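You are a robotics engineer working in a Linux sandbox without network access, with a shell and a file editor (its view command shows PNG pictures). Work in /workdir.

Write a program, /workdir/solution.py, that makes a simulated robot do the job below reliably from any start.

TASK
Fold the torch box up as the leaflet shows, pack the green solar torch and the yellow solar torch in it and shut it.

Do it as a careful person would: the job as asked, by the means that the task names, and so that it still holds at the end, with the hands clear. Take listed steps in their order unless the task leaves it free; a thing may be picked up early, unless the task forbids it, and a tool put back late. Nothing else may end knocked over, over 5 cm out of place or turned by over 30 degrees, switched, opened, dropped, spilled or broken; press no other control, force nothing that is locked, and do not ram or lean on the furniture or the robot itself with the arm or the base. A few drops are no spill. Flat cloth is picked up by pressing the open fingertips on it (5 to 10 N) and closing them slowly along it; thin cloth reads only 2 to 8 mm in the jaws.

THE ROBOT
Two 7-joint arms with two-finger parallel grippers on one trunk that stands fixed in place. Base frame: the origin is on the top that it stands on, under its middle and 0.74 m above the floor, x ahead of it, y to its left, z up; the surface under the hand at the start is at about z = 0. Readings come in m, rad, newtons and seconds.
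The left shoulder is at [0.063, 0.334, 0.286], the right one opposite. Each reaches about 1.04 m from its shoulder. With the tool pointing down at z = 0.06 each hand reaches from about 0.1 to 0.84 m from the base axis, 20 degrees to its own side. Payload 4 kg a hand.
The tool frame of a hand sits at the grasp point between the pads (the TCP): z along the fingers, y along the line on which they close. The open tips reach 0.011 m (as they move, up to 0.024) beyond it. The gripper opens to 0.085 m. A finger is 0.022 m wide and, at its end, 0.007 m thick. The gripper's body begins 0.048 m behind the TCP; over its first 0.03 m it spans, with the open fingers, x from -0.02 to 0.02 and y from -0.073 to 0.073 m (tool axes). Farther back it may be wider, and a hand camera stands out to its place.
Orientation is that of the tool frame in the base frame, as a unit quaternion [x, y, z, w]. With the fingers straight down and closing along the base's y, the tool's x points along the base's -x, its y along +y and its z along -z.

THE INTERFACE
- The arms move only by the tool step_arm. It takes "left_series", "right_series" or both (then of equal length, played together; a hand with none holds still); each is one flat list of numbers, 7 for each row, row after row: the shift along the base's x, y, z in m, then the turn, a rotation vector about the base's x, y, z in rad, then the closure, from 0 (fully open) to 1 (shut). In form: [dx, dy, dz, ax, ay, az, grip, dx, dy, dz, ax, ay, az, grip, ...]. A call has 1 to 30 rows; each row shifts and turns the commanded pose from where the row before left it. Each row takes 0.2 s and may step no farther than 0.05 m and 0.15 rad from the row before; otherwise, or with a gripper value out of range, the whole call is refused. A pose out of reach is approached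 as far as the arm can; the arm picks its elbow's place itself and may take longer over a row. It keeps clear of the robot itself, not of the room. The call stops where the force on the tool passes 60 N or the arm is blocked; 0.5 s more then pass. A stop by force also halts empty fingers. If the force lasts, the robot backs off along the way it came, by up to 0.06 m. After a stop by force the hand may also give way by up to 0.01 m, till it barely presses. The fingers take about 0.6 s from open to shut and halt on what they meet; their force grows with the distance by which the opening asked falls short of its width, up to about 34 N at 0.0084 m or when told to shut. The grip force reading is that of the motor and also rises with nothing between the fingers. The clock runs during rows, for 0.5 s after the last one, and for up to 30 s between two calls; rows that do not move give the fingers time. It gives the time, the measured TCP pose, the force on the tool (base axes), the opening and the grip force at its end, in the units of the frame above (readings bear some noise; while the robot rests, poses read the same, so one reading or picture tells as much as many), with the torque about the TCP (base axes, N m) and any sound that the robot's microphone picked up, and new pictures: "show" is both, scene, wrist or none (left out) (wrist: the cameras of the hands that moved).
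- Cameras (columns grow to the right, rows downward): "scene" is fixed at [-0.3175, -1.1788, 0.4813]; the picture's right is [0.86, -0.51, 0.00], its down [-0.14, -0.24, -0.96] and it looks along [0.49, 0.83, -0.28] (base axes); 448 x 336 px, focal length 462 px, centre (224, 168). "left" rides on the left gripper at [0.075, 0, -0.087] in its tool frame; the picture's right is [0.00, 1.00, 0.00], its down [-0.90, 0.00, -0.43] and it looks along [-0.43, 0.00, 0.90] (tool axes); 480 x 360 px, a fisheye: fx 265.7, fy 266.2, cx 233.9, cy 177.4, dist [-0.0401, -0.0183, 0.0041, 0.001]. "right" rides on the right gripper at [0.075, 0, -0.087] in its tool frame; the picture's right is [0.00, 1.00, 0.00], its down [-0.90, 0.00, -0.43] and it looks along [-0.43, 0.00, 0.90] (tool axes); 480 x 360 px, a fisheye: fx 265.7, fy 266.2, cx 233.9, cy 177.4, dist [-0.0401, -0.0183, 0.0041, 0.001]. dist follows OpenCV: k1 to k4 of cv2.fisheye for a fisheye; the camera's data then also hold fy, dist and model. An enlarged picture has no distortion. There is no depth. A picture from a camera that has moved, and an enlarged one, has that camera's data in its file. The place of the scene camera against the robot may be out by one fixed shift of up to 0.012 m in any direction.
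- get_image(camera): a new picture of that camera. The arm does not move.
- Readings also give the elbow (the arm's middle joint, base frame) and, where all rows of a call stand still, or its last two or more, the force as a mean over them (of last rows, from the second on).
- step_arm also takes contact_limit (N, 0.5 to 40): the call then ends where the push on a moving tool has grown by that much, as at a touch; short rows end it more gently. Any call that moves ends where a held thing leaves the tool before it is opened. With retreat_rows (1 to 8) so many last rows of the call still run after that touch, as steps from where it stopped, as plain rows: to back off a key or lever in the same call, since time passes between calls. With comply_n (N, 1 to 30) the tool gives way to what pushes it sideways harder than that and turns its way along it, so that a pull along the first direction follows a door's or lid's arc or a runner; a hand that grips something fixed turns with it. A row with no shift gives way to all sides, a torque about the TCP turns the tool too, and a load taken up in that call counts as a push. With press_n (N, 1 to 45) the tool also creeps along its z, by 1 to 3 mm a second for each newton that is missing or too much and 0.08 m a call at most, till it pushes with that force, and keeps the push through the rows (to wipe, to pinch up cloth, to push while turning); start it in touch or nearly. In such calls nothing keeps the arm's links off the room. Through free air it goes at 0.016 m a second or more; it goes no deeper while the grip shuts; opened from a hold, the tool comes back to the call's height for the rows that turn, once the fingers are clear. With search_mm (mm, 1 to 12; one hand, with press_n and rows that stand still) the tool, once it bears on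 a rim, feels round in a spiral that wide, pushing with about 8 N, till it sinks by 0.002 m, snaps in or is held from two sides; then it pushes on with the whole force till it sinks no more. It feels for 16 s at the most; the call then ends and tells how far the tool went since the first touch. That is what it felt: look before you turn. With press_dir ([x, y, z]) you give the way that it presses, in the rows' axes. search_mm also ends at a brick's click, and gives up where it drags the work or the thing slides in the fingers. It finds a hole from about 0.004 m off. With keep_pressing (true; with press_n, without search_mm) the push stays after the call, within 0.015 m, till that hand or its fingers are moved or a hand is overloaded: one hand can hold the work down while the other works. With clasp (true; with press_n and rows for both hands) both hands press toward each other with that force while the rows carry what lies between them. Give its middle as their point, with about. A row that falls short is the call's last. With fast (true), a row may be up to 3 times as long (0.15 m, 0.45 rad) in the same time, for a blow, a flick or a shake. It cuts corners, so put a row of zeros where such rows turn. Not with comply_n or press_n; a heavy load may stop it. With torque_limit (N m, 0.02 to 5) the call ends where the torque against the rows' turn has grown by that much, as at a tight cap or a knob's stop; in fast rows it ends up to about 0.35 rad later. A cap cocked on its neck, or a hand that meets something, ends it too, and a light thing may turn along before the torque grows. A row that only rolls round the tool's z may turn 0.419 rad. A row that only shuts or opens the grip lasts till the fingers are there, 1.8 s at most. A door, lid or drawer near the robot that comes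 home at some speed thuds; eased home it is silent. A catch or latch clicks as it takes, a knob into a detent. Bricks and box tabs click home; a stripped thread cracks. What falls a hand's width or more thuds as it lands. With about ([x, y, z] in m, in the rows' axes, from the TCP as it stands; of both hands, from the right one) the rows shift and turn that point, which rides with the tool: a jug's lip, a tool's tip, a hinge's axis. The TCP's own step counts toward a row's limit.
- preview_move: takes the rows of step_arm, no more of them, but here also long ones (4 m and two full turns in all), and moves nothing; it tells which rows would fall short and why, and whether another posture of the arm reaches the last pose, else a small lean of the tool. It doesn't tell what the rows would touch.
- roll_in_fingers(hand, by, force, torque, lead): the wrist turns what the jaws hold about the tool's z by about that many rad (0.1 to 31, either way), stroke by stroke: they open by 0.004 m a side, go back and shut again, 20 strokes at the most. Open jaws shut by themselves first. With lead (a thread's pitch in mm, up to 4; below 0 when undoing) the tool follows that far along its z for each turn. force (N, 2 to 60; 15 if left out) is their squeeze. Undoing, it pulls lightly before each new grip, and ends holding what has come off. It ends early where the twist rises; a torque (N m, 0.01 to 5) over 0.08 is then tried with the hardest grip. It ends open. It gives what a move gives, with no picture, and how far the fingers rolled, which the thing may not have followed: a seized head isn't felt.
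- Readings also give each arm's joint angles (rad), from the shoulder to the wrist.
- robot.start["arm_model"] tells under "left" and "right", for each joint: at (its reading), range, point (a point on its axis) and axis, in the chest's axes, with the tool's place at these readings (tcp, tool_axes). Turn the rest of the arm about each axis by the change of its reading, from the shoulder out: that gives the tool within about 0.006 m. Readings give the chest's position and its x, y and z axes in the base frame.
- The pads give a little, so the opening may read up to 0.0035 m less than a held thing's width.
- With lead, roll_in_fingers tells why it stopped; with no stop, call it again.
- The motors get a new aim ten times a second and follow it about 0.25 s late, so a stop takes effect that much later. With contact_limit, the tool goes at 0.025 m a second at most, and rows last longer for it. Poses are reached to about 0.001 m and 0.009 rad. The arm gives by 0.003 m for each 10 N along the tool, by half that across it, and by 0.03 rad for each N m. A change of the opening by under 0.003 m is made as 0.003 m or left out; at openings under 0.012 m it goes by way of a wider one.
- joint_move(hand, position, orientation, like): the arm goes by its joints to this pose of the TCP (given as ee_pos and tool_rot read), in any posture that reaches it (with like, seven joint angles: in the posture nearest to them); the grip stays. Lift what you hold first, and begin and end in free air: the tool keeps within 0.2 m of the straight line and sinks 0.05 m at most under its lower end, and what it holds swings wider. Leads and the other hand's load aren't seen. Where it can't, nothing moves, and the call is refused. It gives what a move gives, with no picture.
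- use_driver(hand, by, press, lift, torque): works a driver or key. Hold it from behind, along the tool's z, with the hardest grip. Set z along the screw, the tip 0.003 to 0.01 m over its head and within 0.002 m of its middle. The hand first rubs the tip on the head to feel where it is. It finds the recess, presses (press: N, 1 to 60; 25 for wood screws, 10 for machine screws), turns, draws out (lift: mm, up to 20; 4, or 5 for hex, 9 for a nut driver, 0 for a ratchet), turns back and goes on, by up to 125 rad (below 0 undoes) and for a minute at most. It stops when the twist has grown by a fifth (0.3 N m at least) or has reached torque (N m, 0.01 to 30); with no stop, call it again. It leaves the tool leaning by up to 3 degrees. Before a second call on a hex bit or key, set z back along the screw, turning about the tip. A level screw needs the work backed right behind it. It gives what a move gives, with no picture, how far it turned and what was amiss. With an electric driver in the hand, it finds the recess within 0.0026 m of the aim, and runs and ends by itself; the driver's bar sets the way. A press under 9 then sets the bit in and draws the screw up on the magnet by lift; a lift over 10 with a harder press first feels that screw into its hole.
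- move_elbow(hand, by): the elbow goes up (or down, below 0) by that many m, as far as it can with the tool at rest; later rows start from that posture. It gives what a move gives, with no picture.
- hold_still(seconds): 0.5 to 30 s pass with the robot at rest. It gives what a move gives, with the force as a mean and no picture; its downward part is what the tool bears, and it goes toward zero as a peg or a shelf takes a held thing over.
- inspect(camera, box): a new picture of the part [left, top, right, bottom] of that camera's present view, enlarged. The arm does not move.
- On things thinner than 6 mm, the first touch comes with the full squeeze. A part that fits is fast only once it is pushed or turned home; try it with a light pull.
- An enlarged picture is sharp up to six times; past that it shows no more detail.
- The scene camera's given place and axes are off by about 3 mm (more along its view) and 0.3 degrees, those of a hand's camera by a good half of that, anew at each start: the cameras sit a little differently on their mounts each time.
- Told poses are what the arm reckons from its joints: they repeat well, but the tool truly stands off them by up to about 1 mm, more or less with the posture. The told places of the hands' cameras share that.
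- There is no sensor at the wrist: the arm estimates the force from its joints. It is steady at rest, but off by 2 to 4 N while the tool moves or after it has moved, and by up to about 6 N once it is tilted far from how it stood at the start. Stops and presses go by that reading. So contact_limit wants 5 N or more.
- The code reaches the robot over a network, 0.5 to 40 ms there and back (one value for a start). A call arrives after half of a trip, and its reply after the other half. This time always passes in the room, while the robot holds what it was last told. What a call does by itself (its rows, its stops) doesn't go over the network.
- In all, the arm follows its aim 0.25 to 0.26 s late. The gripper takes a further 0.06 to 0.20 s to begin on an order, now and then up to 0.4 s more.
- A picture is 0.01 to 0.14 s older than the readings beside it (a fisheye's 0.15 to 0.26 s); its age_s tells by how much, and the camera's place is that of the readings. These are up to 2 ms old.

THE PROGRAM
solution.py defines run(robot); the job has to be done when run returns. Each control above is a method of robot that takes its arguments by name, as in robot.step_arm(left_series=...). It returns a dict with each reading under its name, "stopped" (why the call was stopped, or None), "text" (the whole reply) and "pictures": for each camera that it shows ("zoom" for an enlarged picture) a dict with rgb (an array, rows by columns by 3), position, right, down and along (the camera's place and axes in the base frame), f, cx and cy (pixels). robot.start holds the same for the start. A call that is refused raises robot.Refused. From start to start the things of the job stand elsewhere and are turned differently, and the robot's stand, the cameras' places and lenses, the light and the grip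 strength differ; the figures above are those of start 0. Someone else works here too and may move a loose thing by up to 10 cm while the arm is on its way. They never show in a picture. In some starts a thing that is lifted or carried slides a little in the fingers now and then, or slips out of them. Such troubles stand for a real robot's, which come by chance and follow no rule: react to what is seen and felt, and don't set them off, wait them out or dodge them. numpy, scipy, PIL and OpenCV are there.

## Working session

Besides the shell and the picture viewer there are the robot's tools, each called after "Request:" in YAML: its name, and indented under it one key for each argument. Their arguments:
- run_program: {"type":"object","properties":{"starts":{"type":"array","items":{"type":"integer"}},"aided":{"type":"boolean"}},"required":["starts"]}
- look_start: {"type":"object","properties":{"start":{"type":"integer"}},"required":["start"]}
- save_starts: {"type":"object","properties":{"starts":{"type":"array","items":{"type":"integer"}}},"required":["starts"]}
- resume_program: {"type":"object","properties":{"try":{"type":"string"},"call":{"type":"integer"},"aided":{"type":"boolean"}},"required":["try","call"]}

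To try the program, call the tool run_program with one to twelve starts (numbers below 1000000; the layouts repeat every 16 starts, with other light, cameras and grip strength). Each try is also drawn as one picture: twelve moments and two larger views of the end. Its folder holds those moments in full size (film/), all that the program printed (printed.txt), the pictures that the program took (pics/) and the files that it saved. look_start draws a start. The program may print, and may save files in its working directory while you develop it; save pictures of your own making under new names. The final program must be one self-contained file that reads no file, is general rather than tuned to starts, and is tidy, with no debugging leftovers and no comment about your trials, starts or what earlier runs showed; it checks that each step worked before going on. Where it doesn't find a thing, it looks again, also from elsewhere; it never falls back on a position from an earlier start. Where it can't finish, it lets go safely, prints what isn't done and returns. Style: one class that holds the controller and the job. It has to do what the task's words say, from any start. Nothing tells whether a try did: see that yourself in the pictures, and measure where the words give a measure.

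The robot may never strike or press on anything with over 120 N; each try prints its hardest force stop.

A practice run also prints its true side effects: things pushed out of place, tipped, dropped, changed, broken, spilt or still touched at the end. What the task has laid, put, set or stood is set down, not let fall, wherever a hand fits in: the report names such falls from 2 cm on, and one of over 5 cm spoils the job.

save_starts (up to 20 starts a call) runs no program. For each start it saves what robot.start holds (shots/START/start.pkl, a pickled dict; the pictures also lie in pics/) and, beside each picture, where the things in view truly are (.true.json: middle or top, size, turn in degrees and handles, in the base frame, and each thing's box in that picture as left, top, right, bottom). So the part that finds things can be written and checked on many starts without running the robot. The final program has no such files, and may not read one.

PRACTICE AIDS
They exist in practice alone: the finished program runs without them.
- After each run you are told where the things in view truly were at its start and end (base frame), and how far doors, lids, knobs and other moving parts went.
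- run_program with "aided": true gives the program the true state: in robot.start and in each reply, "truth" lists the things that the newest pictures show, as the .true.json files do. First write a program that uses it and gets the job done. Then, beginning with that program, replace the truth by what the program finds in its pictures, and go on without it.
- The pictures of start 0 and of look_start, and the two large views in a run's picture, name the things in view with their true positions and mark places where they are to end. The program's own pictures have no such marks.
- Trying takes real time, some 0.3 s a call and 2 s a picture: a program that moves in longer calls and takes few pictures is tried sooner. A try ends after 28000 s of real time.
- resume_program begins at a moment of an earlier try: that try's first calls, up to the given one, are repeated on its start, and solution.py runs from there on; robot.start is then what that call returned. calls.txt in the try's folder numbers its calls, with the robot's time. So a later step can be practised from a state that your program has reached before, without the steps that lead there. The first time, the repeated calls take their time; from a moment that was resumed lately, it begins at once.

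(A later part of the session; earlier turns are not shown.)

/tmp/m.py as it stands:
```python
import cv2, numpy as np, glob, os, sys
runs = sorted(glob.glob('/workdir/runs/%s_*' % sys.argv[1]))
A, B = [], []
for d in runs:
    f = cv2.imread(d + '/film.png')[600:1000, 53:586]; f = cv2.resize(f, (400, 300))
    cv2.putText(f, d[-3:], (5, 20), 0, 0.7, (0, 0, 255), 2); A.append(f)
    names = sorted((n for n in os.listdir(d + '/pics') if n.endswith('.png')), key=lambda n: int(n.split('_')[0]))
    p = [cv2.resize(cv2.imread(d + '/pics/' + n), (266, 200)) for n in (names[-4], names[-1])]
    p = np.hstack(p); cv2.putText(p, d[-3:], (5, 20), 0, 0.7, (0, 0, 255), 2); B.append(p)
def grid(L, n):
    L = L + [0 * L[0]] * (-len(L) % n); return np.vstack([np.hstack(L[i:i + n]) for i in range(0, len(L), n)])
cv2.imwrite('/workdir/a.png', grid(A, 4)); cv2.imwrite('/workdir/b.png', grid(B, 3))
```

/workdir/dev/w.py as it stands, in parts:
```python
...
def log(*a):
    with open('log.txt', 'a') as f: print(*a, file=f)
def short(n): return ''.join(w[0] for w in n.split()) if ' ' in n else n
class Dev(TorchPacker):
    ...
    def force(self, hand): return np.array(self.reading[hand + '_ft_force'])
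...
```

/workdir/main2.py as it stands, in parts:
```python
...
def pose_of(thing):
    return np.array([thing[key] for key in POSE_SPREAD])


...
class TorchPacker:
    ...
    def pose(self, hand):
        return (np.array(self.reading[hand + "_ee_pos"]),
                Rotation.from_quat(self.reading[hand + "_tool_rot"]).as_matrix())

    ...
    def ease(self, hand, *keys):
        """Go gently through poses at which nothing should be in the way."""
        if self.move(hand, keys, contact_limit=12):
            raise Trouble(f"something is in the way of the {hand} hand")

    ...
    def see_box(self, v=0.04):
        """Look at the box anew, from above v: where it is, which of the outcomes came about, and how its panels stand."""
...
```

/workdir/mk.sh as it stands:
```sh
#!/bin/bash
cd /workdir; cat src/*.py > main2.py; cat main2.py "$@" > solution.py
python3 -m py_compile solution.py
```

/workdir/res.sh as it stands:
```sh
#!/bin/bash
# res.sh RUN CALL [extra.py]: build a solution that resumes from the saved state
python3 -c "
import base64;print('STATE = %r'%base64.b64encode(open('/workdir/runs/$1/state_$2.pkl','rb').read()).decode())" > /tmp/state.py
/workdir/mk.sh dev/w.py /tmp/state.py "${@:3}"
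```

Request:
resume_program:
  try: "runs/137_start509"
  call: 731
  aided: true

```text
start 509: the program ran to its end; ended at 1522 s after 45 calls; force stops 0; side effects: twin box roll is still touched; picture: runs/138_start509/film.png
truly, at the start (base frame, m): torch box middle [0.256, -0.193, 0.001], turned 161.0 degrees; green solar torch middle [0.195, -0.542, 0.024], turned 100.0 degrees; torch box inside top [0.255, -0.194, 0.002], turned 161.0 degrees; yellow solar torch middle [0.175, 0.198, 0.024], turned 79.0 degrees; torch box left front ear middle [0.42, -0.134, 0.001], turned to -0.0 degrees (shut 90.0, open 0.0); torch box lid flap middle [0.147, -0.509, 0.001], turned to -0.0 degrees (shut 90.0, open 0.0); torch box inner wall middle [0.316, -0.018, 0.001], turned to -0.0 degrees (shut 90.0, open 0.0); torch box wall top middle [0.305, -0.051, 0.001], turned to -0.0 degrees (shut 90.0, open 0.0); torch box front wall middle [0.293, -0.084, 0.001], turned to -0.0 degrees (shut 90.0, open 0.0); torch box left side middle [0.385, -0.238, 0.001], turned to -0.0 degrees (shut 90.0, open 0.0); torch box left lid wing middle [0.299, -0.452, 0.001], turned to 0.0 degrees (shut 90.0, open 0.0); torch box lid middle [0.182, -0.407, 0.001], turned to 0.0 degrees (shut 90.0, open 0.0); solar lid middle [0.167, -0.95, 0.005], turned 90.0 degrees; mirror cone middle [0.037, -0.95, 0.009], turned 90.0 degrees; torch box right lid wing middle [0.061, -0.37, 0.001], turned to 0.0 degrees (shut 90.0, open 0.0)
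truly, at the end (base frame, m): torch box left lid wing middle [0.345, 0.203, 0.041], turned to 92.7 degrees (shut 90.0, open 0.0); torch box back wall middle [0.249, 0.118, 0.034], turned to 89.1 degrees (shut 90.0, open 0.0); torch box left side middle [0.35, 0.204, 0.034], turned to 90.4 degrees (shut 90.0, open 0.0); torch box wall top middle [0.244, 0.281, 0.067], turned to 86.7 degrees (shut 90.0, open 0.0); torch box lid middle [0.247, 0.196, 0.066], turned to 91.3 degrees (shut 90.0, open 0.0); torch box lid flap middle [0.244, 0.275, 0.037], turned to 88.8 degrees (shut 90.0, open 0.0); torch box inner wall middle [0.244, 0.278, 0.035], turned to 92.7 degrees (shut 90.0, open 0.0); torch box front wall middle [0.244, 0.283, 0.034], turned to 89.6 degrees (shut 90.0, open 0.0); torch box right lid wing middle [0.147, 0.197, 0.041], turned to 92.2 degrees (shut 90.0, open 0.0); torch box right side middle [0.143, 0.198, 0.034], turned to 89.9 degrees (shut 90.0, open 0.0)
truly, parts that move: torch box left front ear turns from 90 (shut) to 0 (open) degrees: -0 at the start, -59.3 to 152.8 on the way, 89.6 at the end; torch box lid flap turns from 90 (shut) to 0 (open) degrees: -0 at the start, -0 to 114.8 on the way, 88.8 at the end; torch box inner wall turns from 90 (shut) to 0 (open) degrees: -0 at the start, -1.1 to 106.6 on the way, 92.7 at the end; torch box wall top turns from 90 (shut) to 0 (open) degrees: -0 at the start, -0.1 to 100.7 on the way, 86.7 at the end; torch box front wall turns from 90 (shut) to 0 (open) degrees: -0 at the start, -0.1 to 90.4 on the way, 89.6 at the end; torch box left side turns from 90 (shut) to 0 (open) degrees: -0 at the start, -0 to 158 on the way, 90.4 at the end; torch box left lid wing turns from 90 (shut) to 0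 (open) degrees: 0 at the start, 0 to 157.7 on the way, 92.7 at the end; torch box lid turns from 90 (shut) to 0 (open) degrees: 0 at the start, -1.5 to 91.3 on the way, 91.3 at the end
```

```bash
cd /workdir; cat runs/138_start509/log.txt
```

```text
-0.07 -1 [-0.005 -0.001  0.001] [   0.243    0.15  -179.656] [0.245 0.047 0.052]
[0.245, 0.147, 0.001] -179.0 bw=90.4 lid=61.1 flap=55.9
0 False [0.245, 0.148, 0.001] -179.0 bw=90.4 lid=62.1 flap=55.9 [-1.4 -0.4  2. ] [-0.214  0.026  0.565] [0.313 0.144 0.145]
1 False [0.245, 0.148, 0.001] -179.0 bw=90.4 lid=61.3 flap=55.9 [-0.7 -2.8  1. ] [-0.648 -0.26   0.201] [0.314 0.167 0.154]
2 False [0.245, 0.148, 0.001] -179.0 bw=90.4 lid=62.3 flap=55.9 [ 0.4 -2.5  1. ] [-0.926 -0.073  0.682] [0.314 0.179 0.145]
3 False [0.245, 0.148, 0.001] -179.0 bw=90.4 lid=63.9 flap=55.9 [ 0.6 -1.7  2.8] [-0.932 -0.003  0.842] [0.314 0.197 0.132]
4 False [0.245, 0.148, 0.001] -179.0 bw=90.4 lid=62.8 flap=72.0 [0.8 0.1 2.7] [-0.393  0.127  0.845] [0.313 0.191 0.127]
5 False [0.245, 0.148, 0.001] -179.0 bw=90.2 lid=62.4 flap=85.3 [-0.4  0.4  3.1] [-0.452 -0.318  0.81 ] [0.313 0.184 0.124]
6 False [0.245, 0.148, 0.001] -179.0 bw=90.0 lid=62.6 flap=99.2 [0.  0.9 2. ] [-0.51   0.118  0.153] [0.313 0.177 0.12 ]
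7 False [0.245, 0.148, 0.001] -179.0 bw=89.8 lid=64.6 flap=114.8 [-0.3  1.   2.7] [-0.463 -0.539  0.261] [0.313 0.17  0.114]
8 False [0.245, 0.148, 0.001] -179.0 bw=90.2 lid=67.4 flap=113.5 [-1.5 -0.5  5.4] [-0.684  0.056 -0.86 ] [0.314 0.172 0.106]
9 False [0.245, 0.148, 0.001] -179.0 bw=90.4 lid=70.6 flap=111.0 [-1.4 -6.6  6. ] [-0.918  2.897 -1.662] [0.314 0.175 0.101]
10 False [0.246, 0.162, 0.001] -179.0 bw=90.4 lid=71.0 flap=110.7 [ 1.6 -5.5  5.3] [-2.105  3.157 -1.59 ] [0.315 0.19  0.101]
11 False [0.246, 0.185, 0.001] -179.0 bw=90.4 lid=74.6 flap=107.6 [ 1.4 -7.9  5.9] [-2.263  3.452 -1.572] [0.315 0.215 0.096]
   [600] stop: stopped in row 4 (left hand): the held thing left the tool; the commanded pose is now the measured one
12 False [0.246, 0.201, 0.001] -178.0 bw=89.9 lid=84.9 flap=94.4 [-0.3 -2.7  2.2] [-0.011  0.088 -0.007] [0.312 0.243 0.088]
13 False [0.246, 0.201, 0.001] -178.0 bw=89.1 lid=91.3 flap=88.8 [-1.  0.  5.] [ 0.487 -0.066 -0.693] [0.312 0.244 0.08 ]
587-602 shut the lid:  tries 1 t=1522
```

```bash
cd /workdir; cp /tmp/e.py /tmp/e509.py; cat > /tmp/e.py <<'E'
def truth(self):
    T = {}
    for c in ('scene',):
        r = self.robot.get_image(camera=c)
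        T.update({t['name'].replace('torch box ', '').replace('lid ', ''): t for t in r.get('truth', [])})
    b = T.get('torch box') or {}
    return '%s %s ' % (b.get('centre') or ('wt', T.get('wall top', {}).get('centre')), b.get('yaw')) + ' '.join('%s=%s' % (short(k), T[k]['now']) for k in ('back wall', 'lid', 'flap') if k in T)
_shut = Dev.shut_lid
def shut_lid(self):
    self.see_box()
    move = self.move
    def m(hand, keys, **k):
        if k.get('contact_limit') != 16: return move(hand, keys, **k)
        log(pose_of(self.box), self.pose('right')[0], truth(self))
        for i, key in enumerate(keys):
            r = move(hand, [key], **k)
            log(i, r, truth(self), self.force(hand), 1000 * (self.aim[hand][0] - self.pose(hand)[0]), self.pose(hand)[0])
        raise SystemExit
    self.move = m
    _shut(self)
Dev.shut_lid = shut_lid
_run = run
def run(robot):
    try: _run(robot)
    except SystemExit: pass
E
./res.sh 132_start411 587 /tmp/e.py
```

```text
(no output)
```

Request:
resume_program:
  try: "runs/131_start411"
  call: 596
  aided: true

```text
start 411: the program ran to its end; ended at 1313 s after 60 calls; force stops 0; side effects: twin box lid is still touched; picture: runs/139_start411/film.png
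truly, at the start (base frame, m): torch box middle [0.215, -0.152, 0.001], turned 159.0 degrees; green solar torch middle [0.229, -0.552, 0.024], turned 100.0 degrees; torch box inside top [0.215, -0.153, 0.002], turned 159.0 degrees; yellow solar torch middle [0.178, 0.194, 0.024], turned 112.0 degrees; torch box left front ear middle [0.382, -0.1, 0.001], turned to -0.0 degrees (shut 90.0, open 0.0); solar lid middle [0.167, -0.95, 0.005], turned 90.0 degrees; mirror cone middle [0.037, -0.95, 0.009], turned 90.0 degrees; torch box left side middle [0.343, -0.202, 0.001], turned to 0.0 degrees (shut 90.0, open 0.0); torch box inner wall middle [0.283, 0.021, 0.001], turned to -0.0 degrees (shut 90.0, open 0.0); torch box wall top middle [0.27, -0.012, 0.001], turned to -0.0 degrees (shut 90.0, open 0.0); torch box front wall middle [0.257, -0.044, 0.001], turned to -0.0 degrees (shut 90.0, open 0.0); lantern globe middle [0.037, -1.07, 0.03], turned 90.0 degrees; torch box left back ear middle [0.303, -0.303, 0.001], turned to 0.0 degrees (shut 90.0, open 0.0)
truly, at the end (base frame, m): torch box middle [0.245, 0.151, 0.001], turned -180.0 degrees; torch box back wall middle [0.246, 0.069, 0.034], turned to 88.8 degrees (shut 90.0, open 0.0); torch box wall top middle [0.244, 0.231, 0.067], turned to 86.7 degrees (shut 90.0, open 0.0); torch box right back ear middle [0.171, 0.071, 0.034], turned to 90.1 degrees (shut 90.0, open 0.0); torch box lid flap middle [0.244, 0.225, 0.036], turned to 88.3 degrees (shut 90.0, open 0.0); torch box front wall middle [0.244, 0.234, 0.034], turned to 89.6 degrees (shut 90.0, open 0.0); torch box inner wall middle [0.244, 0.228, 0.035], turned to 92.7 degrees (shut 90.0, open 0.0); torch box lid middle [0.245, 0.146, 0.066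], turned to 91.8 degrees (shut 90.0, open 0.0); torch box left lid wing middle [0.344, 0.151, 0.04], turned to 92.6 degrees (shut 90.0, open 0.0); torch box left side middle [0.348, 0.152, 0.034], turned to 90.4 degrees (shut 90.0, open 0.0); torch box right lid wing middle [0.146, 0.15, 0.04], turned to 92.1 degrees (shut 90.0, open 0.0); torch box right side middle [0.141, 0.151, 0.034], turned to 89.9 degrees (shut 90.0, open 0.0); torch box right front ear middle [0.17, 0.231, 0.034], turned to 89.6 degrees (shut 90.0, open 0.0)
truly, parts that move: torch box left front ear turns from 90 (shut) to 0 (open) degrees: -0 at the start, -0 to -0 on the way, -0 at the end; torch box left side turns from 90 (shut) to 0 (open) degrees: 0 at the start, 0 to 90.4 on the way, 90.4 at the end; torch box inner wall turns from 90 (shut) to 0 (open) degrees: -0 at the start, -0 to 92.7 on the way, 92.7 at the end; torch box wall top turns from 90 (shut) to 0 (open) degrees: -0 at the start, -0 to 86.7 on the way, 86.7 at the end; torch box front wall turns from 90 (shut) to 0 (open) degrees: -0 at the start, -0 to 89.6 on the way, 89.6 at the end; torch box left back ear turns from 90 (shut) to 0 (open) degrees: 0 at the start, 0 to 90.1 on the way, 90.1 at the end; torch box left lid wing turns from 90 (shut) to 0 (open) degrees: 92.6 at the start, 92.6 to 92.6 on the way, 92.6 at the end; torch box right back ear turns from 90 (shut) to 0 (open) degrees: 89.3 at the start, 89.3 to 90.1 on the way, 90.1 at the end
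```

```bash
cd /workdir; cat runs/139_start411/log.txt
```

```text
  #590 see1 (0.244,0.149,180.1) err(0.0,2.0,0.1) tilt 0 fw=91/90 wt=90/87 iw=90/93 bw=25/27 lid=0/-2 flap=55/56 rs=91/90 rw=92/92 rbe=87/89 ls=92/90 lw=93/93 lbe=87/89 ag 0.977 st 0.000 F2
[  0.244   0.149 180.059] [0.242 0.049 0.053] [0.244, 0.148, 0.001] -180.0 bw=90.4 lid=61.0 flap=55.8
0 False [0.245, 0.148, 0.001] -180.0 bw=90.4 lid=61.5 flap=55.8 [-1.1  3.4 -0.8] [ 0.208  0.08  -0.335] [0.314 0.143 0.145]
1 False [0.245, 0.149, 0.001] -180.0 bw=90.4 lid=61.0 flap=55.8 [ 0.9  1.6 -2.3] [ 0.685  0.194 -0.599] [0.313 0.165 0.155]
2 False [0.245, 0.149, 0.001] -180.0 bw=90.4 lid=62.4 flap=55.8 [-0.6  0.3 -1.7] [0.872 0.081 0.382] [0.313 0.178 0.145]
3 False [0.245, 0.149, 0.001] -180.0 bw=90.4 lid=63.5 flap=56.1 [-0.2  1.6 -0.7] [ 0.054 -0.349 -0.358] [0.314 0.196 0.133]
4 False [0.245, 0.149, 0.001] -180.0 bw=90.4 lid=62.3 flap=73.1 [-0.7  2.1 -0.3] [ 0.46   0.182 -0.255] [0.314 0.189 0.128]
5 False [0.245, 0.149, 0.001] -180.0 bw=90.1 lid=61.9 flap=87.1 [ 0.5  4.5 -0.2] [ 0.468  0.137 -0.49 ] [0.314 0.182 0.125]
6 False [0.245, 0.149, 0.001] -180.0 bw=90.0 lid=62.5 flap=101.5 [-1.5  3.6  0.2] [0.575 0.172 0.353] [0.313 0.175 0.12 ]
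7 False [0.245, 0.149, 0.001] -180.0 bw=89.5 lid=64.8 flap=116.0 [-1.7  4.4 -1. ] [ 0.283 -0.485 -0.039] [0.314 0.168 0.114]
8 False [0.245, 0.149, 0.001] -180.0 bw=89.5 lid=67.9 flap=113.4 [-2.6  2.8  3. ] [ 0.179 -0.39  -1.26 ] [0.314 0.172 0.107]
9 False [0.245, 0.149, 0.001] -180.0 bw=90.4 lid=70.1 flap=111.3 [-1.8  0.5  4.2] [-0.027  2.152 -2.362] [0.314 0.175 0.102]
   [628] stop: stopped in row 2 (left hand): the held thing left the tool; the commanded pose is now the measured one
10 False [0.245, 0.151, 0.001] -180.0 bw=90.1 lid=76.3 flap=99.0 [-0.3  0.5  0.1] [ 0.258  0.412 -0.49 ] [0.314 0.191 0.1  ]
11 False [0.245, 0.151, 0.001] -180.0 bw=90.3 lid=82.1 flap=96.4 [0.1 1.5 0.5] [-0.169  0.107  0.028] [0.314 0.217 0.095]
12 False [0.245, 0.151, 0.001] -180.0 bw=90.0 lid=86.7 flap=93.1 [ 0.3  0.5 -1. ] [ 0.406  0.044 -0.207] [0.314 0.242 0.088]
13 False [0.245, 0.151, 0.001] -180.0 bw=88.8 lid=91.8 flap=88.3 [ 0.1  3.9 -0.4] [ 0.105  0.49  -0.093] [0.314 0.242 0.08 ]
587-632 shut the lid: l24 tries 1 t=1313
```

```bash
cd /workdir; ./mk.sh; cmp solution.py dev/final_v13.py && echo same
```

```text
same
```

Request:
run_program:
  starts: [610,614,616,613,618,632,619,621,622,648,617,608]

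```text
start 610: the program ran to its end; ended at 1513 s after 728 calls; force stops 0; side effects: none; picture: runs/140_start610/film.png
truly, at the start (base frame, m): torch box middle [0.216, -0.157, 0.001], turned -179.0 degrees; green solar torch middle [0.159, -0.535, 0.024], turned 75.0 degrees; torch box inside top [0.216, -0.158, 0.002], turned -179.0 degrees; yellow solar torch middle [0.179, 0.191, 0.024], turned 73.0 degrees; torch box left front ear middle [0.351, -0.046, 0.001], turned to -0.0 degrees (shut 90.0, open 0.0); torch box lid flap middle [0.22, -0.491, 0.001], turned to -0.0 degrees (shut 90.0, open 0.0); torch box left side middle [0.352, -0.155, 0.001], turned to -0.0 degrees (shut 90.0, open 0.0); solar lid middle [0.117, -0.9, 0.005], turned 90.0 degrees; torch box left back ear middle [0.354, -0.264, 0.001], turned to 0.0 degrees (shut 90.0, open 0.0); torch box lid middle [0.219, -0.384, 0.001], turned to 0.0 degrees (shut 90.0, open 0.0); torch box right lid wing middle [0.093, -0.39, 0.001], turned to 0.0 degrees (shut 90.0, open 0.0); mirror cone middle [-0.013, -0.9, 0.009], turned 90.0 degrees; torch box front wall middle [0.214, -0.042, 0.001], turned to -0.0 degrees (shut 90.0, open 0.0); torch box wall top middle [0.214, -0.007, 0.001], turned to -0.0 degrees (shut 90.0, open 0.0)
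truly, at the end (base frame, m): solar lid middle [0.117, -0.9, 0.005], turned 90.0 degrees; torch box wall top middle [0.246, 0.24, 0.067], turned to 86.4 degrees (shut 90.0, open 0.0); torch box front wall middle [0.246, 0.242, 0.034], turned to 89.6 degrees (shut 90.0, open 0.0); torch box inner wall middle [0.246, 0.237, 0.035], turned to 92.9 degrees (shut 90.0, open 0.0)
truly, parts that move: torch box left front ear turns from 90 (shut) to 0 (open) degrees: -0 at the start, -59 to 153.8 on the way, 89.6 at the end; torch box lid flap turns from 90 (shut) to 0 (open) degrees: -0 at the start, -0 to 98.9 on the way, 89 at the end; torch box left side turns from 90 (shut) to 0 (open) degrees: -0 at the start, -0 to 157.9 on the way, 90.1 at the end; torch box left back ear turns from 90 (shut) to 0 (open) degrees: 0 at the start, -58.9 to 152.6 on the way, 90.1 at the end; torch box lid turns from 90 (shut) to 0 (open) degrees: 0 at the start, -1.6 to 91.1 on the way, 91.1 at the end; torch box right lid wing turns from 90 (shut) to 0 (open) degrees: 0 at the start, 0 to 156.1 on the way, 92.2 at the end; torch box front wall turns from 90 (shut) to 0 (open) degrees: -0 at the start, -1.7 to 90.4 on the way, 89.6 at the end; torch box wall top turns from 90 (shut) to 0 (open) degrees: -0 at the start, -0.1 to 101.5 on the way, 86.4 at the end
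The box is folded, packed and shut.

start 614: the program ran to its end; ended at 1373 s after 644 calls; force stops 0; side effects: none; picture: runs/140_start614/film.png
truly, at the start (base frame, m): torch box middle [0.193, -0.043, 0.001], turned 166.0 degrees; green solar torch middle [0.208, -0.566, 0.024], turned 75.0 degrees; torch box inside top [0.193, -0.044, 0.002], turned 166.0 degrees; yellow solar torch middle [0.068, 0.202, 0.024], turned 99.0 degrees; torch box left side middle [0.325, -0.076, 0.001], turned to -0.0 degrees (shut 90.0, open 0.0); torch box left front ear middle [0.352, 0.03, 0.001], turned to -0.0 degrees (shut 90.0, open 0.0); torch box left back ear middle [0.298, -0.182, 0.001], turned to 0.0 degrees (shut 90.0, open 0.0); solar lid middle [0.117, -0.9, 0.005], turned 90.0 degrees; torch box left lid wing middle [0.258, -0.297, 0.001], turned to 0.0 degrees (shut 90.0, open 0.0); torch box front wall middle [0.221, 0.069, 0.001], turned to -0.0 degrees (shut 90.0, open 0.0); torch box wall top middle [0.23, 0.103, 0.001], turned to -0.0 degrees (shut 90.0, open 0.0); mirror cone middle [-0.013, -0.9, 0.009], turned 90.0 degrees
truly, at the end (base frame, m): solar lid middle [0.117, -0.9, 0.005], turned 90.0 degrees; torch box wall top middle [0.247, 0.228, 0.067], turned to 86.8 degrees (shut 90.0, open 0.0); torch box front wall middle [0.247, 0.23, 0.034], turned to 89.6 degrees (shut 90.0, open 0.0); torch box inner wall middle [0.247, 0.225, 0.035], turned to 92.6 degrees (shut 90.0, open 0.0); torch box lid flap middle [0.247, 0.222, 0.036], turned to 87.6 degrees (shut 90.0, open 0.0)
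truly, parts that move: torch box left side turns from 90 (shut) to 0 (open) degrees: -0 at the start, -0 to 159.1 on the way, 90.1 at the end; torch box left front ear turns from 90 (shut) to 0 (open) degrees: -0 at the start, -63.1 to 153.5 on the way, 89.6 at the end; torch box left back ear turns from 90 (shut) to 0 (open) degrees: 0 at the start, -63 to 152.7 on the way, 90 at the end; torch box left lid wing turns from 90 (shut) to 0 (open) degrees: 0 at the start, 0 to 156.5 on the way, 92.2 at the end; torch box front wall turns from 90 (shut) to 0 (open) degrees: -0 at the start, -0 to 90.4 on the way, 89.6 at the end; torch box wall top turns from 90 (shut) to 0 (open) degrees: -0 at the start, -0.1 to 101.4 on the way, 86.8 at the end; torch box back wall turns from 90 (shut) to 0 (open) degrees: -0 at the start, -0.5 to 90.4 on the way, 88.4 at the end; torch box inner wall turns from 90 (shut) to 0 (open) degrees: -0 at the start, -1.6 to 105.2 on the way, 92.6 at the end
The box is folded, packed and shut.

start 616: the program ran to its end; ended at 2043 s after 984 calls; force stops 0; side effects: none; picture: runs/140_start616/film.png
truly, at the start (base frame, m): torch box middle [0.0, 0.175, 0.001], turned 172.0 degrees; green solar torch middle [0.046, -0.219, 0.024], turned 100.0 degrees; torch box inside top [0.0, 0.174, 0.002], turned 172.0 degrees; yellow solar torch middle [0.043, 0.488, 0.024], turned 50.0 degrees; torch box left back ear middle [0.12, 0.048, 0.001], turned to 0.0 degrees (shut 90.0, open 0.0); torch box left side middle [0.135, 0.156, 0.001], turned to 0.0 degrees (shut 90.0, open 0.0); torch box left lid wing middle [0.092, -0.071, 0.001], turned to 0.0 degrees (shut 90.0, open 0.0); torch box left front ear middle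 [0.15, 0.264, 0.001], turned to -0.0 degrees (shut 90.0, open 0.0)
truly, at the end (base frame, m): solar lid middle [-0.033, -0.65, 0.005], turned 90.0 degrees
truly, parts that move: torch box left back ear turns from 90 (shut) to 0 (open) degrees: 0 at the start, -54.8 to 151.5 on the way, 89.5 at the end; torch box left side turns from 90 (shut) to 0 (open) degrees: 0 at the start, 0 to 156.8 on the way, 89.4 at the end; torch box left lid wing turns from 90 (shut) to 0 (open) degrees: 0 at the start, 0 to 156.3 on the way, 92.2 at the end; torch box left front ear turns from 90 (shut) to 0 (open) degrees: -0 at the start, -54.8 to 153.2 on the way, 89.6 at the end; torch box inner wall turns from 90 (shut) to 0 (open) degrees: -0 at the start, -1.6 to 107.3 on the way, 92.2 at the end; torch box wall top turns from 90 (shut) to 0 (open) degrees: -0 at the start, -0 to 100.7 on the way, 87.2 at the end; torch box front wall turns from 90 (shut) to 0 (open) degrees: -0 at the start, -0.7 to 90.4 on the way, 89.6 at the end; torch box back wall turns from 90 (shut) to 0 (open) degrees: -0 at the start, -2.2 to 90.4 on the way, 88.2 at the end
While trying to raise the left side: there is no place to lay a torch aside.
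While trying to raise the left side: the left hand was short of its aim.
While trying to fold the right front ear in: the right hand was short of its aim.
The box is folded, packed and shut.

start 613: the program ran to its end; ended at 1513 s after 712 calls; force stops 0; side effects: none; picture: runs/140_start613/film.png
truly, at the start (base frame, m): torch box middle [0.208, -0.145, 0.001], turned 168.0 degrees; green solar torch middle [0.121, -0.576, 0.024], turned 119.0 degrees; torch box inside top [0.208, -0.147, 0.002], turned 168.0 degrees; yellow solar torch middle [0.183, 0.189, 0.024], turned 119.0 degrees; solar lid middle [0.117, -0.9, 0.005], turned 90.0 degrees; mirror cone middle [-0.013, -0.9, 0.009], turned 90.0 degrees; lantern globe middle [-0.013, -1.02, 0.03], turned 90.0 degrees; torch box left front ear middle [0.364, -0.068, 0.001], turned to -0.0 degrees (shut 90.0, open 0.0); torch box left side middle [0.341, -0.175, 0.001], turned to -0.0 degrees (shut 90.0, open 0.0); torch box front wall middle [0.233, -0.033, 0.001], turned to -0.0 degrees (shut 90.0, open 0.0); torch box wall top middle [0.24, 0.002, 0.001], turned to -0.0 degrees (shut 90.0, open 0.0); torch box inner wall middle [0.248, 0.036, 0.001], turned to -0.0 degrees (shut 90.0, open 0.0); torch box left back ear middle [0.318, -0.281, 0.001], turned to 0.0 degrees (shut 90.0, open 0.0); torch box lid flap middle [0.136, -0.472, 0.001], turned to -0.0 degrees (shut 90.0, open 0.0); lantern foot middle [0.037, -1.16, 0.02], turned 90.0 degrees; torch box back wall middle [0.183, -0.258, 0.001], turned to -0.0 degrees (shut 90.0, open 0.0)
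truly, at the end (base frame, m): solar lid middle [0.117, -0.9, 0.005], turned 90.0 degrees; torch box wall top middle [0.246, 0.23, 0.067], turned to 86.4 degrees (shut 90.0, open 0.0); torch box front wall middle [0.246, 0.233, 0.034], turned to 89.6 degrees (shut 90.0, open 0.0); torch box inner wall middle [0.246, 0.227, 0.035], turned to 93.0 degrees (shut 90.0, open 0.0)
truly, parts that move: torch box left front ear turns from 90 (shut) to 0 (open) degrees: -0 at the start, -59.2 to 153.5 on the way, 89.6 at the end; torch box left side turns from 90 (shut) to 0 (open) degrees: -0 at the start, -0 to 158 on the way, 90.1 at the end; torch box front wall turns from 90 (shut) to 0 (open) degrees: -0 at the start, -0.4 to 90.4 on the way, 89.6 at the end; torch box wall top turns from 90 (shut) to 0 (open) degrees: -0 at the start, -0.2 to 101 on the way, 86.4 at the end; torch box inner wall turns from 90 (shut) to 0 (open) degrees: -0 at the start, -1.6 to 107.9 on the way, 93 at the end; torch box left back ear turns from 90 (shut) to 0 (open) degrees: 0 at the start, -59.2 to 152.3 on the way, 90.1 at the end; torch box lid flap turns from 90 (shut) to 0 (open) degrees: -0 at the start, -0 to 98.3 on the way, 89 at the end; torch box back wall turns from 90 (shut) to 0 (open) degrees: -0 at the start, -0.7 to 90.4 on the way, 89.4 at the end
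The box is folded, packed and shut.

start 618: the program ran to its end; ended at 1460 s after 717 calls; force stops 0; side effects: none; picture: runs/140_start618/film.png
truly, at the start (base frame, m): torch box middle [0.202, -0.167, 0.001], turned 164.0 degrees; green solar torch middle [0.169, -0.559, 0.024], turned 66.0 degrees; torch box inside top [0.202, -0.168, 0.002], turned 164.0 degrees; yellow solar torch middle [0.2, 0.168, 0.024], turned 64.0 degrees; torch box left front ear middle [0.363, -0.099, 0.001], turned to -0.0 degrees (shut 90.0, open 0.0); torch box wall top middle [0.243, -0.022, 0.001], turned to -0.0 degrees (shut 90.0, open 0.0); torch box inner wall middle [0.253, 0.011, 0.001], turned to -0.0 degrees (shut 90.0, open 0.0); solar lid middle [0.167, -0.95, 0.005], turned 90.0 degrees; torch box front wall middle [0.233, -0.056, 0.001], turned to -0.0 degrees (shut 90.0, open 0.0); torch box left side middle [0.334, -0.204, 0.001], turned to 0.0 degrees (shut 90.0, open 0.0); mirror cone middle [0.037, -0.95, 0.009], turned 90.0 degrees; torch box left back ear middle [0.303, -0.309, 0.001], turned to 0.0 degrees (shut 90.0, open 0.0); torch box right front ear middle [0.101, -0.025, 0.001], turned to -0.0 degrees (shut 90.0, open 0.0); torch box lid flap middle [0.111, -0.488, 0.001], turned to -0.0 degrees (shut 90.0, open 0.0); lantern globe middle [0.037, -1.07, 0.03], turned 90.0 degrees; torch box back wall middle [0.171, -0.278, 0.001], turned to -0.0 degrees (shut 90.0, open 0.0)
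truly, at the end (base frame, m): solar lid middle [0.167, -0.95, 0.005], turned 90.0 degrees; torch box wall top middle [0.247, 0.226, 0.067], turned to 86.7 degrees (shut 90.0, open 0.0); torch box inner wall middle [0.247, 0.223, 0.035], turned to 92.7 degrees (shut 90.0, open 0.0)
truly, parts that move: torch box left front ear turns from 90 (shut) to 0 (open) degrees: -0 at the start, -60.6 to 153.2 on the way, 89.6 at the end; torch box wall top turns from 90 (shut) to 0 (open) degrees: -0 at the start, -0.1 to 101 on the way, 86.7 at the end; torch box inner wall turns from 90 (shut) to 0 (open) degrees: -0 at the start, -1.6 to 106.8 on the way, 92.7 at the end; torch box front wall turns from 90 (shut) to 0 (open) degrees: -0 at the start, -1.3 to 90.4 on the way, 89.6 at the end; torch box left side turns from 90 (shut) to 0 (open) degrees: 0 at the start, 0 to 158.4 on the way, 90.1 at the end; torch box left back ear turns from 90 (shut) to 0 (open) degrees: 0 at the start, -60.5 to 152.3 on the way, 89.5 at the end; torch box right front ear turns from 90 (shut) to 0 (open) degrees: -0 at the start, -54.8 to 153 on the way, 89.6 at the end; torch box lid flap turns from 90 (shut) to 0 (open) degrees: -0 at the start, -0 to 97.6 on the way, 87.5 at the end
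The box is folded, packed and shut.

start 632: the program ran to its end; ended at 1942 s after 924 calls; force stops 0; side effects: none; picture: runs/140_start632/film.png
truly, at the start (base frame, m): torch box middle [0.0, 0.175, 0.001], turned 172.0 degrees; green solar torch middle [0.046, -0.219, 0.024], turned 100.0 degrees; torch box inside top [0.0, 0.174, 0.002], turned 172.0 degrees; yellow solar torch middle [0.043, 0.488, 0.024], turned 50.0 degrees; torch box left back ear middle [0.12, 0.048, 0.001], turned to 0.0 degrees (shut 90.0, open 0.0); torch box left side middle [0.135, 0.156, 0.001], turned to 0.0 degrees (shut 90.0, open 0.0); torch box left front ear middle [0.15, 0.264, 0.001], turned to -0.0 degrees (shut 90.0, open 0.0); torch box left lid wing middle [0.092, -0.071, 0.001], turned to 0.0 degrees (shut 90.0, open 0.0)
truly, at the end (base frame, m): solar lid middle [-0.033, -0.65, 0.005], turned 90.0 degrees
truly, parts that move: torch box left back ear turns from 90 (shut) to 0 (open) degrees: 0 at the start, -59.4 to 152.9 on the way, 89.5 at the end; torch box left side turns from 90 (shut) to 0 (open) degrees: 0 at the start, 0 to 158.1 on the way, 89.7 at the end; torch box left front ear turns from 90 (shut) to 0 (open) degrees: -0 at the start, -59.5 to 153.2 on the way, 89.6 at the end; torch box left lid wing turns from 90 (shut) to 0 (open) degrees: 0 at the start, 0 to 157.9 on the way, 92.9 at the end; torch box inner wall turns from 90 (shut) to 0 (open) degrees: -0 at the start, -0.3 to 106.5 on the way, 92.2 at the end; torch box wall top turns from 90 (shut) to 0 (open) degrees: -0 at the start, -0.1 to 101.1 on the way, 87.2 at the end; torch box front wall turns from 90 (shut) to 0 (open) degrees: -0 at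 the start, -0.8 to 90.4 on the way, 89.6 at the end; torch box back wall turns from 90 (shut) to 0 (open) degrees: -0 at the start, -0.7 to 90.4 on the way, 88.2 at the end
The box is folded, packed and shut.

start 619: the program ran to its end; ended at 1383 s after 652 calls; force stops 0; side effects: none; picture: runs/140_start619/film.png
truly, at the start (base frame, m): torch box middle [0.215, -0.152, 0.001], turned 159.0 degrees; green solar torch middle [0.229, -0.552, 0.024], turned 100.0 degrees; torch box inside top [0.215, -0.153, 0.002], turned 159.0 degrees; yellow solar torch middle [0.178, 0.194, 0.024], turned 112.0 degrees; torch box left front ear middle [0.382, -0.1, 0.001], turned to -0.0 degrees (shut 90.0, open 0.0); torch box lid flap middle [0.094, -0.463, 0.001], turned to -0.0 degrees (shut 90.0, open 0.0); torch box inner wall middle [0.283, 0.021, 0.001], turned to -0.0 degrees (shut 90.0, open 0.0); torch box wall top middle [0.27, -0.012, 0.001], turned to -0.0 degrees (shut 90.0, open 0.0); torch box left side middle [0.343, -0.202, 0.001], turned to 0.0 degrees (shut 90.0, open 0.0); torch box front wall middle [0.257, -0.044, 0.001], turned to -0.0 degrees (shut 90.0, open 0.0); torch box left lid wing middle [0.248, -0.413, 0.001], turned to 0.0 degrees (shut 90.0, open 0.0); solar lid middle [0.167, -0.95, 0.005], turned 90.0 degrees; torch box lid middle [0.133, -0.363, 0.001], turned to 0.0 degrees (shut 90.0, open 0.0); mirror cone middle [0.037, -0.95, 0.009], turned 90.0 degrees
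truly, at the end (base frame, m): solar lid middle [0.167, -0.95, 0.005], turned 90.0 degrees; torch box wall top middle [0.247, 0.231, 0.067], turned to 87.0 degrees (shut 90.0, open 0.0); torch box inner wall middle [0.247, 0.228, 0.035], turned to 92.3 degrees (shut 90.0, open 0.0)
truly, parts that move: torch box left front ear turns from 90 (shut) to 0 (open) degrees: -0 at the start, -57.9 to 153 on the way, 89.6 at the end; torch box lid flap turns from 90 (shut) to 0 (open) degrees: -0 at the start, -0 to 98.9 on the way, 87.7 at the end; torch box inner wall turns from 90 (shut) to 0 (open) degrees: -0 at the start, -0 to 105.4 on the way, 92.3 at the end; torch box wall top turns from 90 (shut) to 0 (open) degrees: -0 at the start, -0.2 to 100.9 on the way, 87 at the end; torch box left side turns from 90 (shut) to 0 (open) degrees: 0 at the start, 0 to 157.6 on the way, 90.2 at the end; torch box front wall turns from 90 (shut) to 0 (open) degrees: -0 at the start, -1.2 to 90.4 on the way, 89.6 at the end; torch box left lid wing turns from 90 (shut) to 0 (open) degrees: 0 at the start, 0 to 157.8 on the way, 93.1 at the end; torch box lid turns from 90 (shut) to 0 (open) degrees: 0 at the start, -1.4 to 92.3 on the way, 92.3 at the end
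The box is folded, packed and shut.

start 621: the program ran to its end; ended at 1426 s after 675 calls; force stops 0; side effects: none; picture: runs/140_start621/film.png
truly, at the start (base frame, m): torch box middle [0.256, -0.193, 0.001], turned 161.0 degrees; green solar torch middle [0.195, -0.542, 0.024], turned 100.0 degrees; torch box inside top [0.255, -0.194, 0.002], turned 161.0 degrees; yellow solar torch middle [0.175, 0.198, 0.024], turned 79.0 degrees; torch box left lid wing middle [0.299, -0.452, 0.001], turned to 0.0 degrees (shut 90.0, open 0.0); torch box left front ear middle [0.42, -0.134, 0.001], turned to -0.0 degrees (shut 90.0, open 0.0); torch box left back ear middle [0.349, -0.341, 0.001], turned to 0.0 degrees (shut 90.0, open 0.0); torch box inner wall middle [0.316, -0.018, 0.001], turned to -0.0 degrees (shut 90.0, open 0.0); torch box lid flap middle [0.147, -0.509, 0.001], turned to -0.0 degrees (shut 90.0, open 0.0); torch box wall top middle [0.305, -0.051, 0.001], turned to -0.0 degrees (shut 90.0, open 0.0); torch box lid middle [0.182, -0.407, 0.001], turned to 0.0 degrees (shut 90.0, open 0.0); torch box front wall middle [0.293, -0.084, 0.001], turned to -0.0 degrees (shut 90.0, open 0.0); torch box left side middle [0.385, -0.238, 0.001], turned to -0.0 degrees (shut 90.0, open 0.0)
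truly, at the end (base frame, m): solar lid middle [0.167, -0.95, 0.005], turned 90.0 degrees; torch box wall top middle [0.245, 0.231, 0.067], turned to 87.1 degrees (shut 90.0, open 0.0); torch box inner wall middle [0.245, 0.228, 0.035], turned to 92.3 degrees (shut 90.0, open 0.0)
truly, parts that move: torch box left lid wing turns from 90 (shut) to 0 (open) degrees: 0 at the start, 0 to 156.4 on the way, 92.2 at the end; torch box left front ear turns from 90 (shut) to 0 (open) degrees: -0 at the start, -60 to 153.6 on the way, 89.6 at the end; torch box left back ear turns from 90 (shut) to 0 (open) degrees: 0 at the start, -59.9 to 152.6 on the way, 89.7 at the end; torch box inner wall turns from 90 (shut) to 0 (open) degrees: -0 at the start, -1.7 to 105.5 on the way, 92.3 at the end; torch box lid flap turns from 90 (shut) to 0 (open) degrees: -0 at the start, -0 to 98.2 on the way, 87.6 at the end; torch box wall top turns from 90 (shut) to 0 (open) degrees: -0 at the start, -0.1 to 100.6 on the way, 87.1 at the end; torch box lid turns from 90 (shut) to 0 (open) degrees: 0 at the start, -1.5 to 92.4 on the way, 92.4 at the end; torch box front wall turns from 90 (shut) to 0 (open) degrees: -0 at the start, -0 to 90.4 on the way, 89.6 at the end
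The box is folded, packed and shut.

start 622: the program ran to its end; ended at 1797 s after 869 calls; force stops 0; side effects: none; picture: runs/140_start622/film.png
truly, at the start (base frame, m): torch box middle [0.096, -0.156, 0.001], turned 0.0 degrees; green solar torch middle [0.235, 0.358, 0.024], turned -76.0 degrees; torch box inside top [0.096, -0.155, 0.002], turned 0.0 degrees; yellow solar torch middle [0.267, -0.432, 0.024], turned -123.0 degrees; box leaflet middle [0.475, -0.033, 0.133], turned -98.0 degrees; torch box right back ear middle [0.233, -0.048, 0.001], turned to 0.0 degrees (shut 90.0, open 0.0); torch box right side middle [0.233, -0.157, 0.001], turned to -0.0 degrees (shut 90.0, open 0.0); torch box right lid wing middle [0.223, 0.074, 0.001], turned to 0.0 degrees (shut 90.0, open 0.0); torch box right front ear middle [0.232, -0.266, 0.001], turned to -0.0 degrees (shut 90.0, open 0.0)
truly, at the end (base frame, m): torch box middle [0.23, -0.15, 0.001], turned 0.0 degrees; green solar torch middle [0.23, -0.17, 0.026], turned -90.0 degrees; torch box inside top [0.23, -0.149, 0.002], turned 0.0 degrees; yellow solar torch middle [0.232, -0.108, 0.026], turned 90.0 degrees; mirror cone middle [0.313, 0.7, 0.009], turned -90.0 degrees; solar lid middle [0.183, 0.7, 0.005], turned -90.0 degrees; lantern globe middle [0.313, 0.82, 0.03], turned -90.0 degrees; lantern foot middle [0.263, 0.96, 0.02], turned -90.0 degrees; torch box wall top middle [0.23, -0.23, 0.067], turned to 87.0 degrees (shut 90.0, open 0.0); torch box front wall middle [0.23, -0.232, 0.034], turned to 89.6 degrees (shut 90.0, open 0.0); torch box inner wall middle [0.23, -0.227, 0.035], turned to 92.4 degrees (shut 90.0, open 0.0); torch box lid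 flap middle [0.23, -0.224, 0.037], turned to 87.8 degrees (shut 90.0, open 0.0)
truly, parts that move: torch box right back ear turns from 90 (shut) to 0 (open) degrees: 0 at the start, -52.5 to 152.3 on the way, 89.5 at the end; torch box right side turns from 90 (shut) to 0 (open) degrees: -0 at the start, -0 to 156.2 on the way, 89.6 at the end; torch box right lid wing turns from 90 (shut) to 0 (open) degrees: 0 at the start, 0 to 156.6 on the way, 92.5 at the end; torch box right front ear turns from 90 (shut) to 0 (open) degrees: -0 at the start, -52.5 to 153.1 on the way, 89.6 at the end; torch box inner wall turns from 90 (shut) to 0 (open) degrees: -0 at the start, -1.6 to 106.6 on the way, 92.4 at the end; torch box wall top turns from 90 (shut) to 0 (open) degrees: -0 at the start, -1.3 to 100.6 on the way, 87 at the end; torch box lid flap turns from 90 (shut) to 0 (open) degrees: -0 at the start, -0 to 98.6 on the way, 87.8 at the end; torch box lid turns from 90 (shut) to 0 (open) degrees: 0 at the start, -1.4 to 92.2 on the way, 92.2 at the end
The box is folded, packed and shut.

start 648: the program ran to its end; ended at 1970 s after 926 calls; force stops 0; side effects: none; picture: runs/140_start648/film.png
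truly, at the start (base frame, m): torch box middle [0.0, 0.175, 0.001], turned 172.0 degrees; green solar torch middle [0.046, -0.219, 0.024], turned 100.0 degrees; torch box inside top [0.0, 0.174, 0.002], turned 172.0 degrees; yellow solar torch middle [0.043, 0.488, 0.024], turned 50.0 degrees; torch box left side middle [0.135, 0.156, 0.001], turned to 0.0 degrees (shut 90.0, open 0.0); torch box left back ear middle [0.12, 0.048, 0.001], turned to 0.0 degrees (shut 90.0, open 0.0)
truly, at the end (base frame, m): solar lid middle [-0.033, -0.65, 0.005], turned 90.0 degrees
truly, parts that move: torch box left side turns from 90 (shut) to 0 (open) degrees: 0 at the start, 0 to 157.3 on the way, 89.5 at the end; torch box left back ear turns from 90 (shut) to 0 (open) degrees: 0 at the start, -56.7 to 152 on the way, 89.5 at the end; torch box left front ear turns from 90 (shut) to 0 (open) degrees: -0 at the start, -56.7 to 153.7 on the way, 89.6 at the end; torch box inner wall turns from 90 (shut) to 0 (open) degrees: -0 at the start, -0.4 to 107.6 on the way, 92.3 at the end; torch box wall top turns from 90 (shut) to 0 (open) degrees: -0 at the start, -0 to 100.6 on the way, 87.1 at the end; torch box front wall turns from 90 (shut) to 0 (open) degrees: -0 at the start, -0.7 to 90.3 on the way, 89.6 at the end; torch box left lid wing turns from 90 (shut) to 0 (open) degrees: 0 at the start, 0 to 156.7 on the way, 92.2 at the end; torch box back wall turns from 90 (shut) to 0 (open) degrees: -0 at the start, -1 to 90.4 on the way, 88.2 at the end
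While trying to raise the left side: there is no place to lay a torch aside.
While trying to fold the right front ear in: the right hand was short of its aim.
The box is folded, packed and shut.

start 617: the program ran to its end; ended at 1387 s after 668 calls; force stops 0; side effects: none; picture: runs/140_start617/film.png
truly, at the start (base frame, m): torch box middle [0.267, -0.111, 0.001], turned 180.0 degrees; green solar torch middle [0.152, -0.587, 0.024], turned 118.0 degrees; torch box inside top [0.267, -0.112, 0.002], turned 180.0 degrees; yellow solar torch middle [0.235, 0.121, 0.024], turned 108.0 degrees; torch box left front ear middle [0.403, -0.003, 0.001], turned to -0.0 degrees (shut 90.0, open 0.0); torch box left side middle [0.403, -0.112, 0.001], turned to -0.0 degrees (shut 90.0, open 0.0); torch box front wall middle [0.267, 0.004, 0.001], turned to -0.0 degrees (shut 90.0, open 0.0); torch box wall top middle [0.267, 0.04, 0.001], turned to -0.0 degrees (shut 90.0, open 0.0); torch box inner wall middle [0.268, 0.075, 0.001], turned to -0.0 degrees (shut 90.0, open 0.0); torch box left back ear middle [0.402, -0.221, 0.001], turned to -0.0 degrees (shut 90.0, open 0.0); mirror cone middle [0.037, -0.95, 0.009], turned 90.0 degrees; torch box back wall middle [0.266, -0.226, 0.001], turned to -0.0 degrees (shut 90.0, open 0.0); solar lid middle [0.167, -0.95, 0.005], turned 90.0 degrees; torch box right front ear middle [0.131, -0.001, 0.001], turned to 0.0 degrees (shut 90.0, open 0.0); torch box right side middle [0.13, -0.11, 0.001], turned to 0.0 degrees (shut 90.0, open 0.0); lantern globe middle [0.037, -1.07, 0.03], turned 90.0 degrees
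truly, at the end (base frame, m): solar lid middle [0.167, -0.95, 0.005], turned 90.0 degrees; torch box wall top middle [0.245, 0.232, 0.067], turned to 86.6 degrees (shut 90.0, open 0.0); torch box inner wall middle [0.245, 0.229, 0.035], turned to 92.8 degrees (shut 90.0, open 0.0)
truly, parts that move: torch box left front ear turns from 90 (shut) to 0 (open) degrees: -0 at the start, -57.9 to 153.4 on the way, 89.6 at the end; torch box left side turns from 90 (shut) to 0 (open) degrees: -0 at the start, -0 to 157.6 on the way, 90.3 at the end; torch box front wall turns from 90 (shut) to 0 (open) degrees: -0 at the start, -0 to 90.4 on the way, 89.6 at the end; torch box wall top turns from 90 (shut) to 0 (open) degrees: -0 at the start, -0.1 to 99.5 on the way, 86.6 at the end; torch box inner wall turns from 90 (shut) to 0 (open) degrees: -0 at the start, -0 to 108.2 on the way, 92.8 at the end; torch box left back ear turns from 90 (shut) to 0 (open) degrees: -0 at the start, -57.9 to 153 on the way, 89.6 at the end; torch box back wall turns from 90 (shut) to 0 (open) degrees: -0 at the start, -0.8 to 90.4 on the way, 88.2 at the end; torch box right front ear turns from 90 (shut) to 0 (open) degrees: 0 at the start, -60.6 to 152.7 on the way, 89.6 at the end
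The box is folded, packed and shut.

start 608: the program ran to its end; ended at 1551 s after 744 calls; force stops 0; side effects: none; picture: runs/140_start608/film.png
truly, at the start (base frame, m): torch box middle [0.174, -0.157, 0.001], turned 10.0 degrees; green solar torch middle [0.265, 0.233, 0.024], turned -113.0 degrees; torch box inside top [0.174, -0.156, 0.002], turned 10.0 degrees; yellow solar torch middle [0.262, -0.457, 0.024], turned -72.0 degrees; box leaflet middle [0.492, -0.079, 0.133], turned -86.0 degrees; torch box right side middle [0.309, -0.132, 0.001], turned to -0.0 degrees (shut 90.0, open 0.0); torch box right back ear middle [0.288, -0.025, 0.001], turned to 0.0 degrees (shut 90.0, open 0.0); torch box inner wall middle [0.208, -0.34, 0.001], turned to -0.0 degrees (shut 90.0, open 0.0); torch box right front ear middle [0.328, -0.24, 0.001], turned to -0.0 degrees (shut 90.0, open 0.0); torch box wall top middle [0.201, -0.305, 0.001], turned to -0.0 degrees (shut 90.0, open 0.0); torch box right lid wing middle [0.256, 0.093, 0.001], turned to 0.0 degrees (shut 90.0, open 0.0); torch box front wall middle [0.195, -0.27, 0.001], turned to -0.0 degrees (shut 90.0, open 0.0)
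truly, at the end (base frame, m): lantern globe middle [0.313, 0.72, 0.03], turned -90.0 degrees; lantern foot middle [0.263, 0.86, 0.02], turned -90.0 degrees; torch box wall top middle [0.244, -0.225, 0.067], turned to 86.6 degrees (shut 90.0, open 0.0); torch box front wall middle [0.244, -0.227, 0.034], turned to 89.6 degrees (shut 90.0, open 0.0); torch box inner wall middle [0.244, -0.222, 0.035], turned to 92.7 degrees (shut 90.0, open 0.0)
truly, parts that move: torch box right side turns from 90 (shut) to 0 (open) degrees: -0 at the start, -0 to 156.6 on the way, 90 at the end; torch box right back ear turns from 90 (shut) to 0 (open) degrees: 0 at the start, -53.9 to 153.7 on the way, 89.5 at the end; torch box inner wall turns from 90 (shut) to 0 (open) degrees: -0 at the start, -0.3 to 108.5 on the way, 92.7 at the end; torch box right front ear turns from 90 (shut) to 0 (open) degrees: -0 at the start, -54 to 152.9 on the way, 89.6 at the end; torch box wall top turns from 90 (shut) to 0 (open) degrees: -0 at the start, -0.2 to 102.1 on the way, 86.6 at the end; torch box right lid wing turns from 90 (shut) to 0 (open) degrees: 0 at the start, 0 to 157.9 on the way, 93.1 at the end; torch box front wall turns from 90 (shut) to 0 (open) degrees: -0 at the start, -0.3 to 90.4 on the way, 89.6 at the end; torch box back wall turns from 90 (shut) to 0 (open) degrees: -0 at the start, -4.8 to 90.4 on the way, 88.2 at the end
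The box is folded, packed and shut.
```

```bash
cd /workdir; python3 /tmp/m.py 140; python3 /tmp/h.py 140; cat /tmp/h.py
```

```text
608 373737777733737373775
610 373777773333737373775
613 373777773333737373775
614 3737777733737373775
616 3737777733737373775
617 3737777733737373775
618 3737777733737373775
619 3737777733737373775
621 3737777733737373775
622 3737777733333333737373775
632 3737777733737373775
648 3737777733737373775
import glob, sys
for d in sorted(glob.glob('/workdir/runs/%s_*' % sys.argv[1])):
    L = [l.split() for l in open(d + '/calls.txt') if l[0].isdigit()]
    print(d[-3:], ''.join(str(min(9, int(float(b[1]) - float(a[1]) + 0.01))) for a, b in zip(L, L[1:]) if b[3] == 'hold_still'))
```

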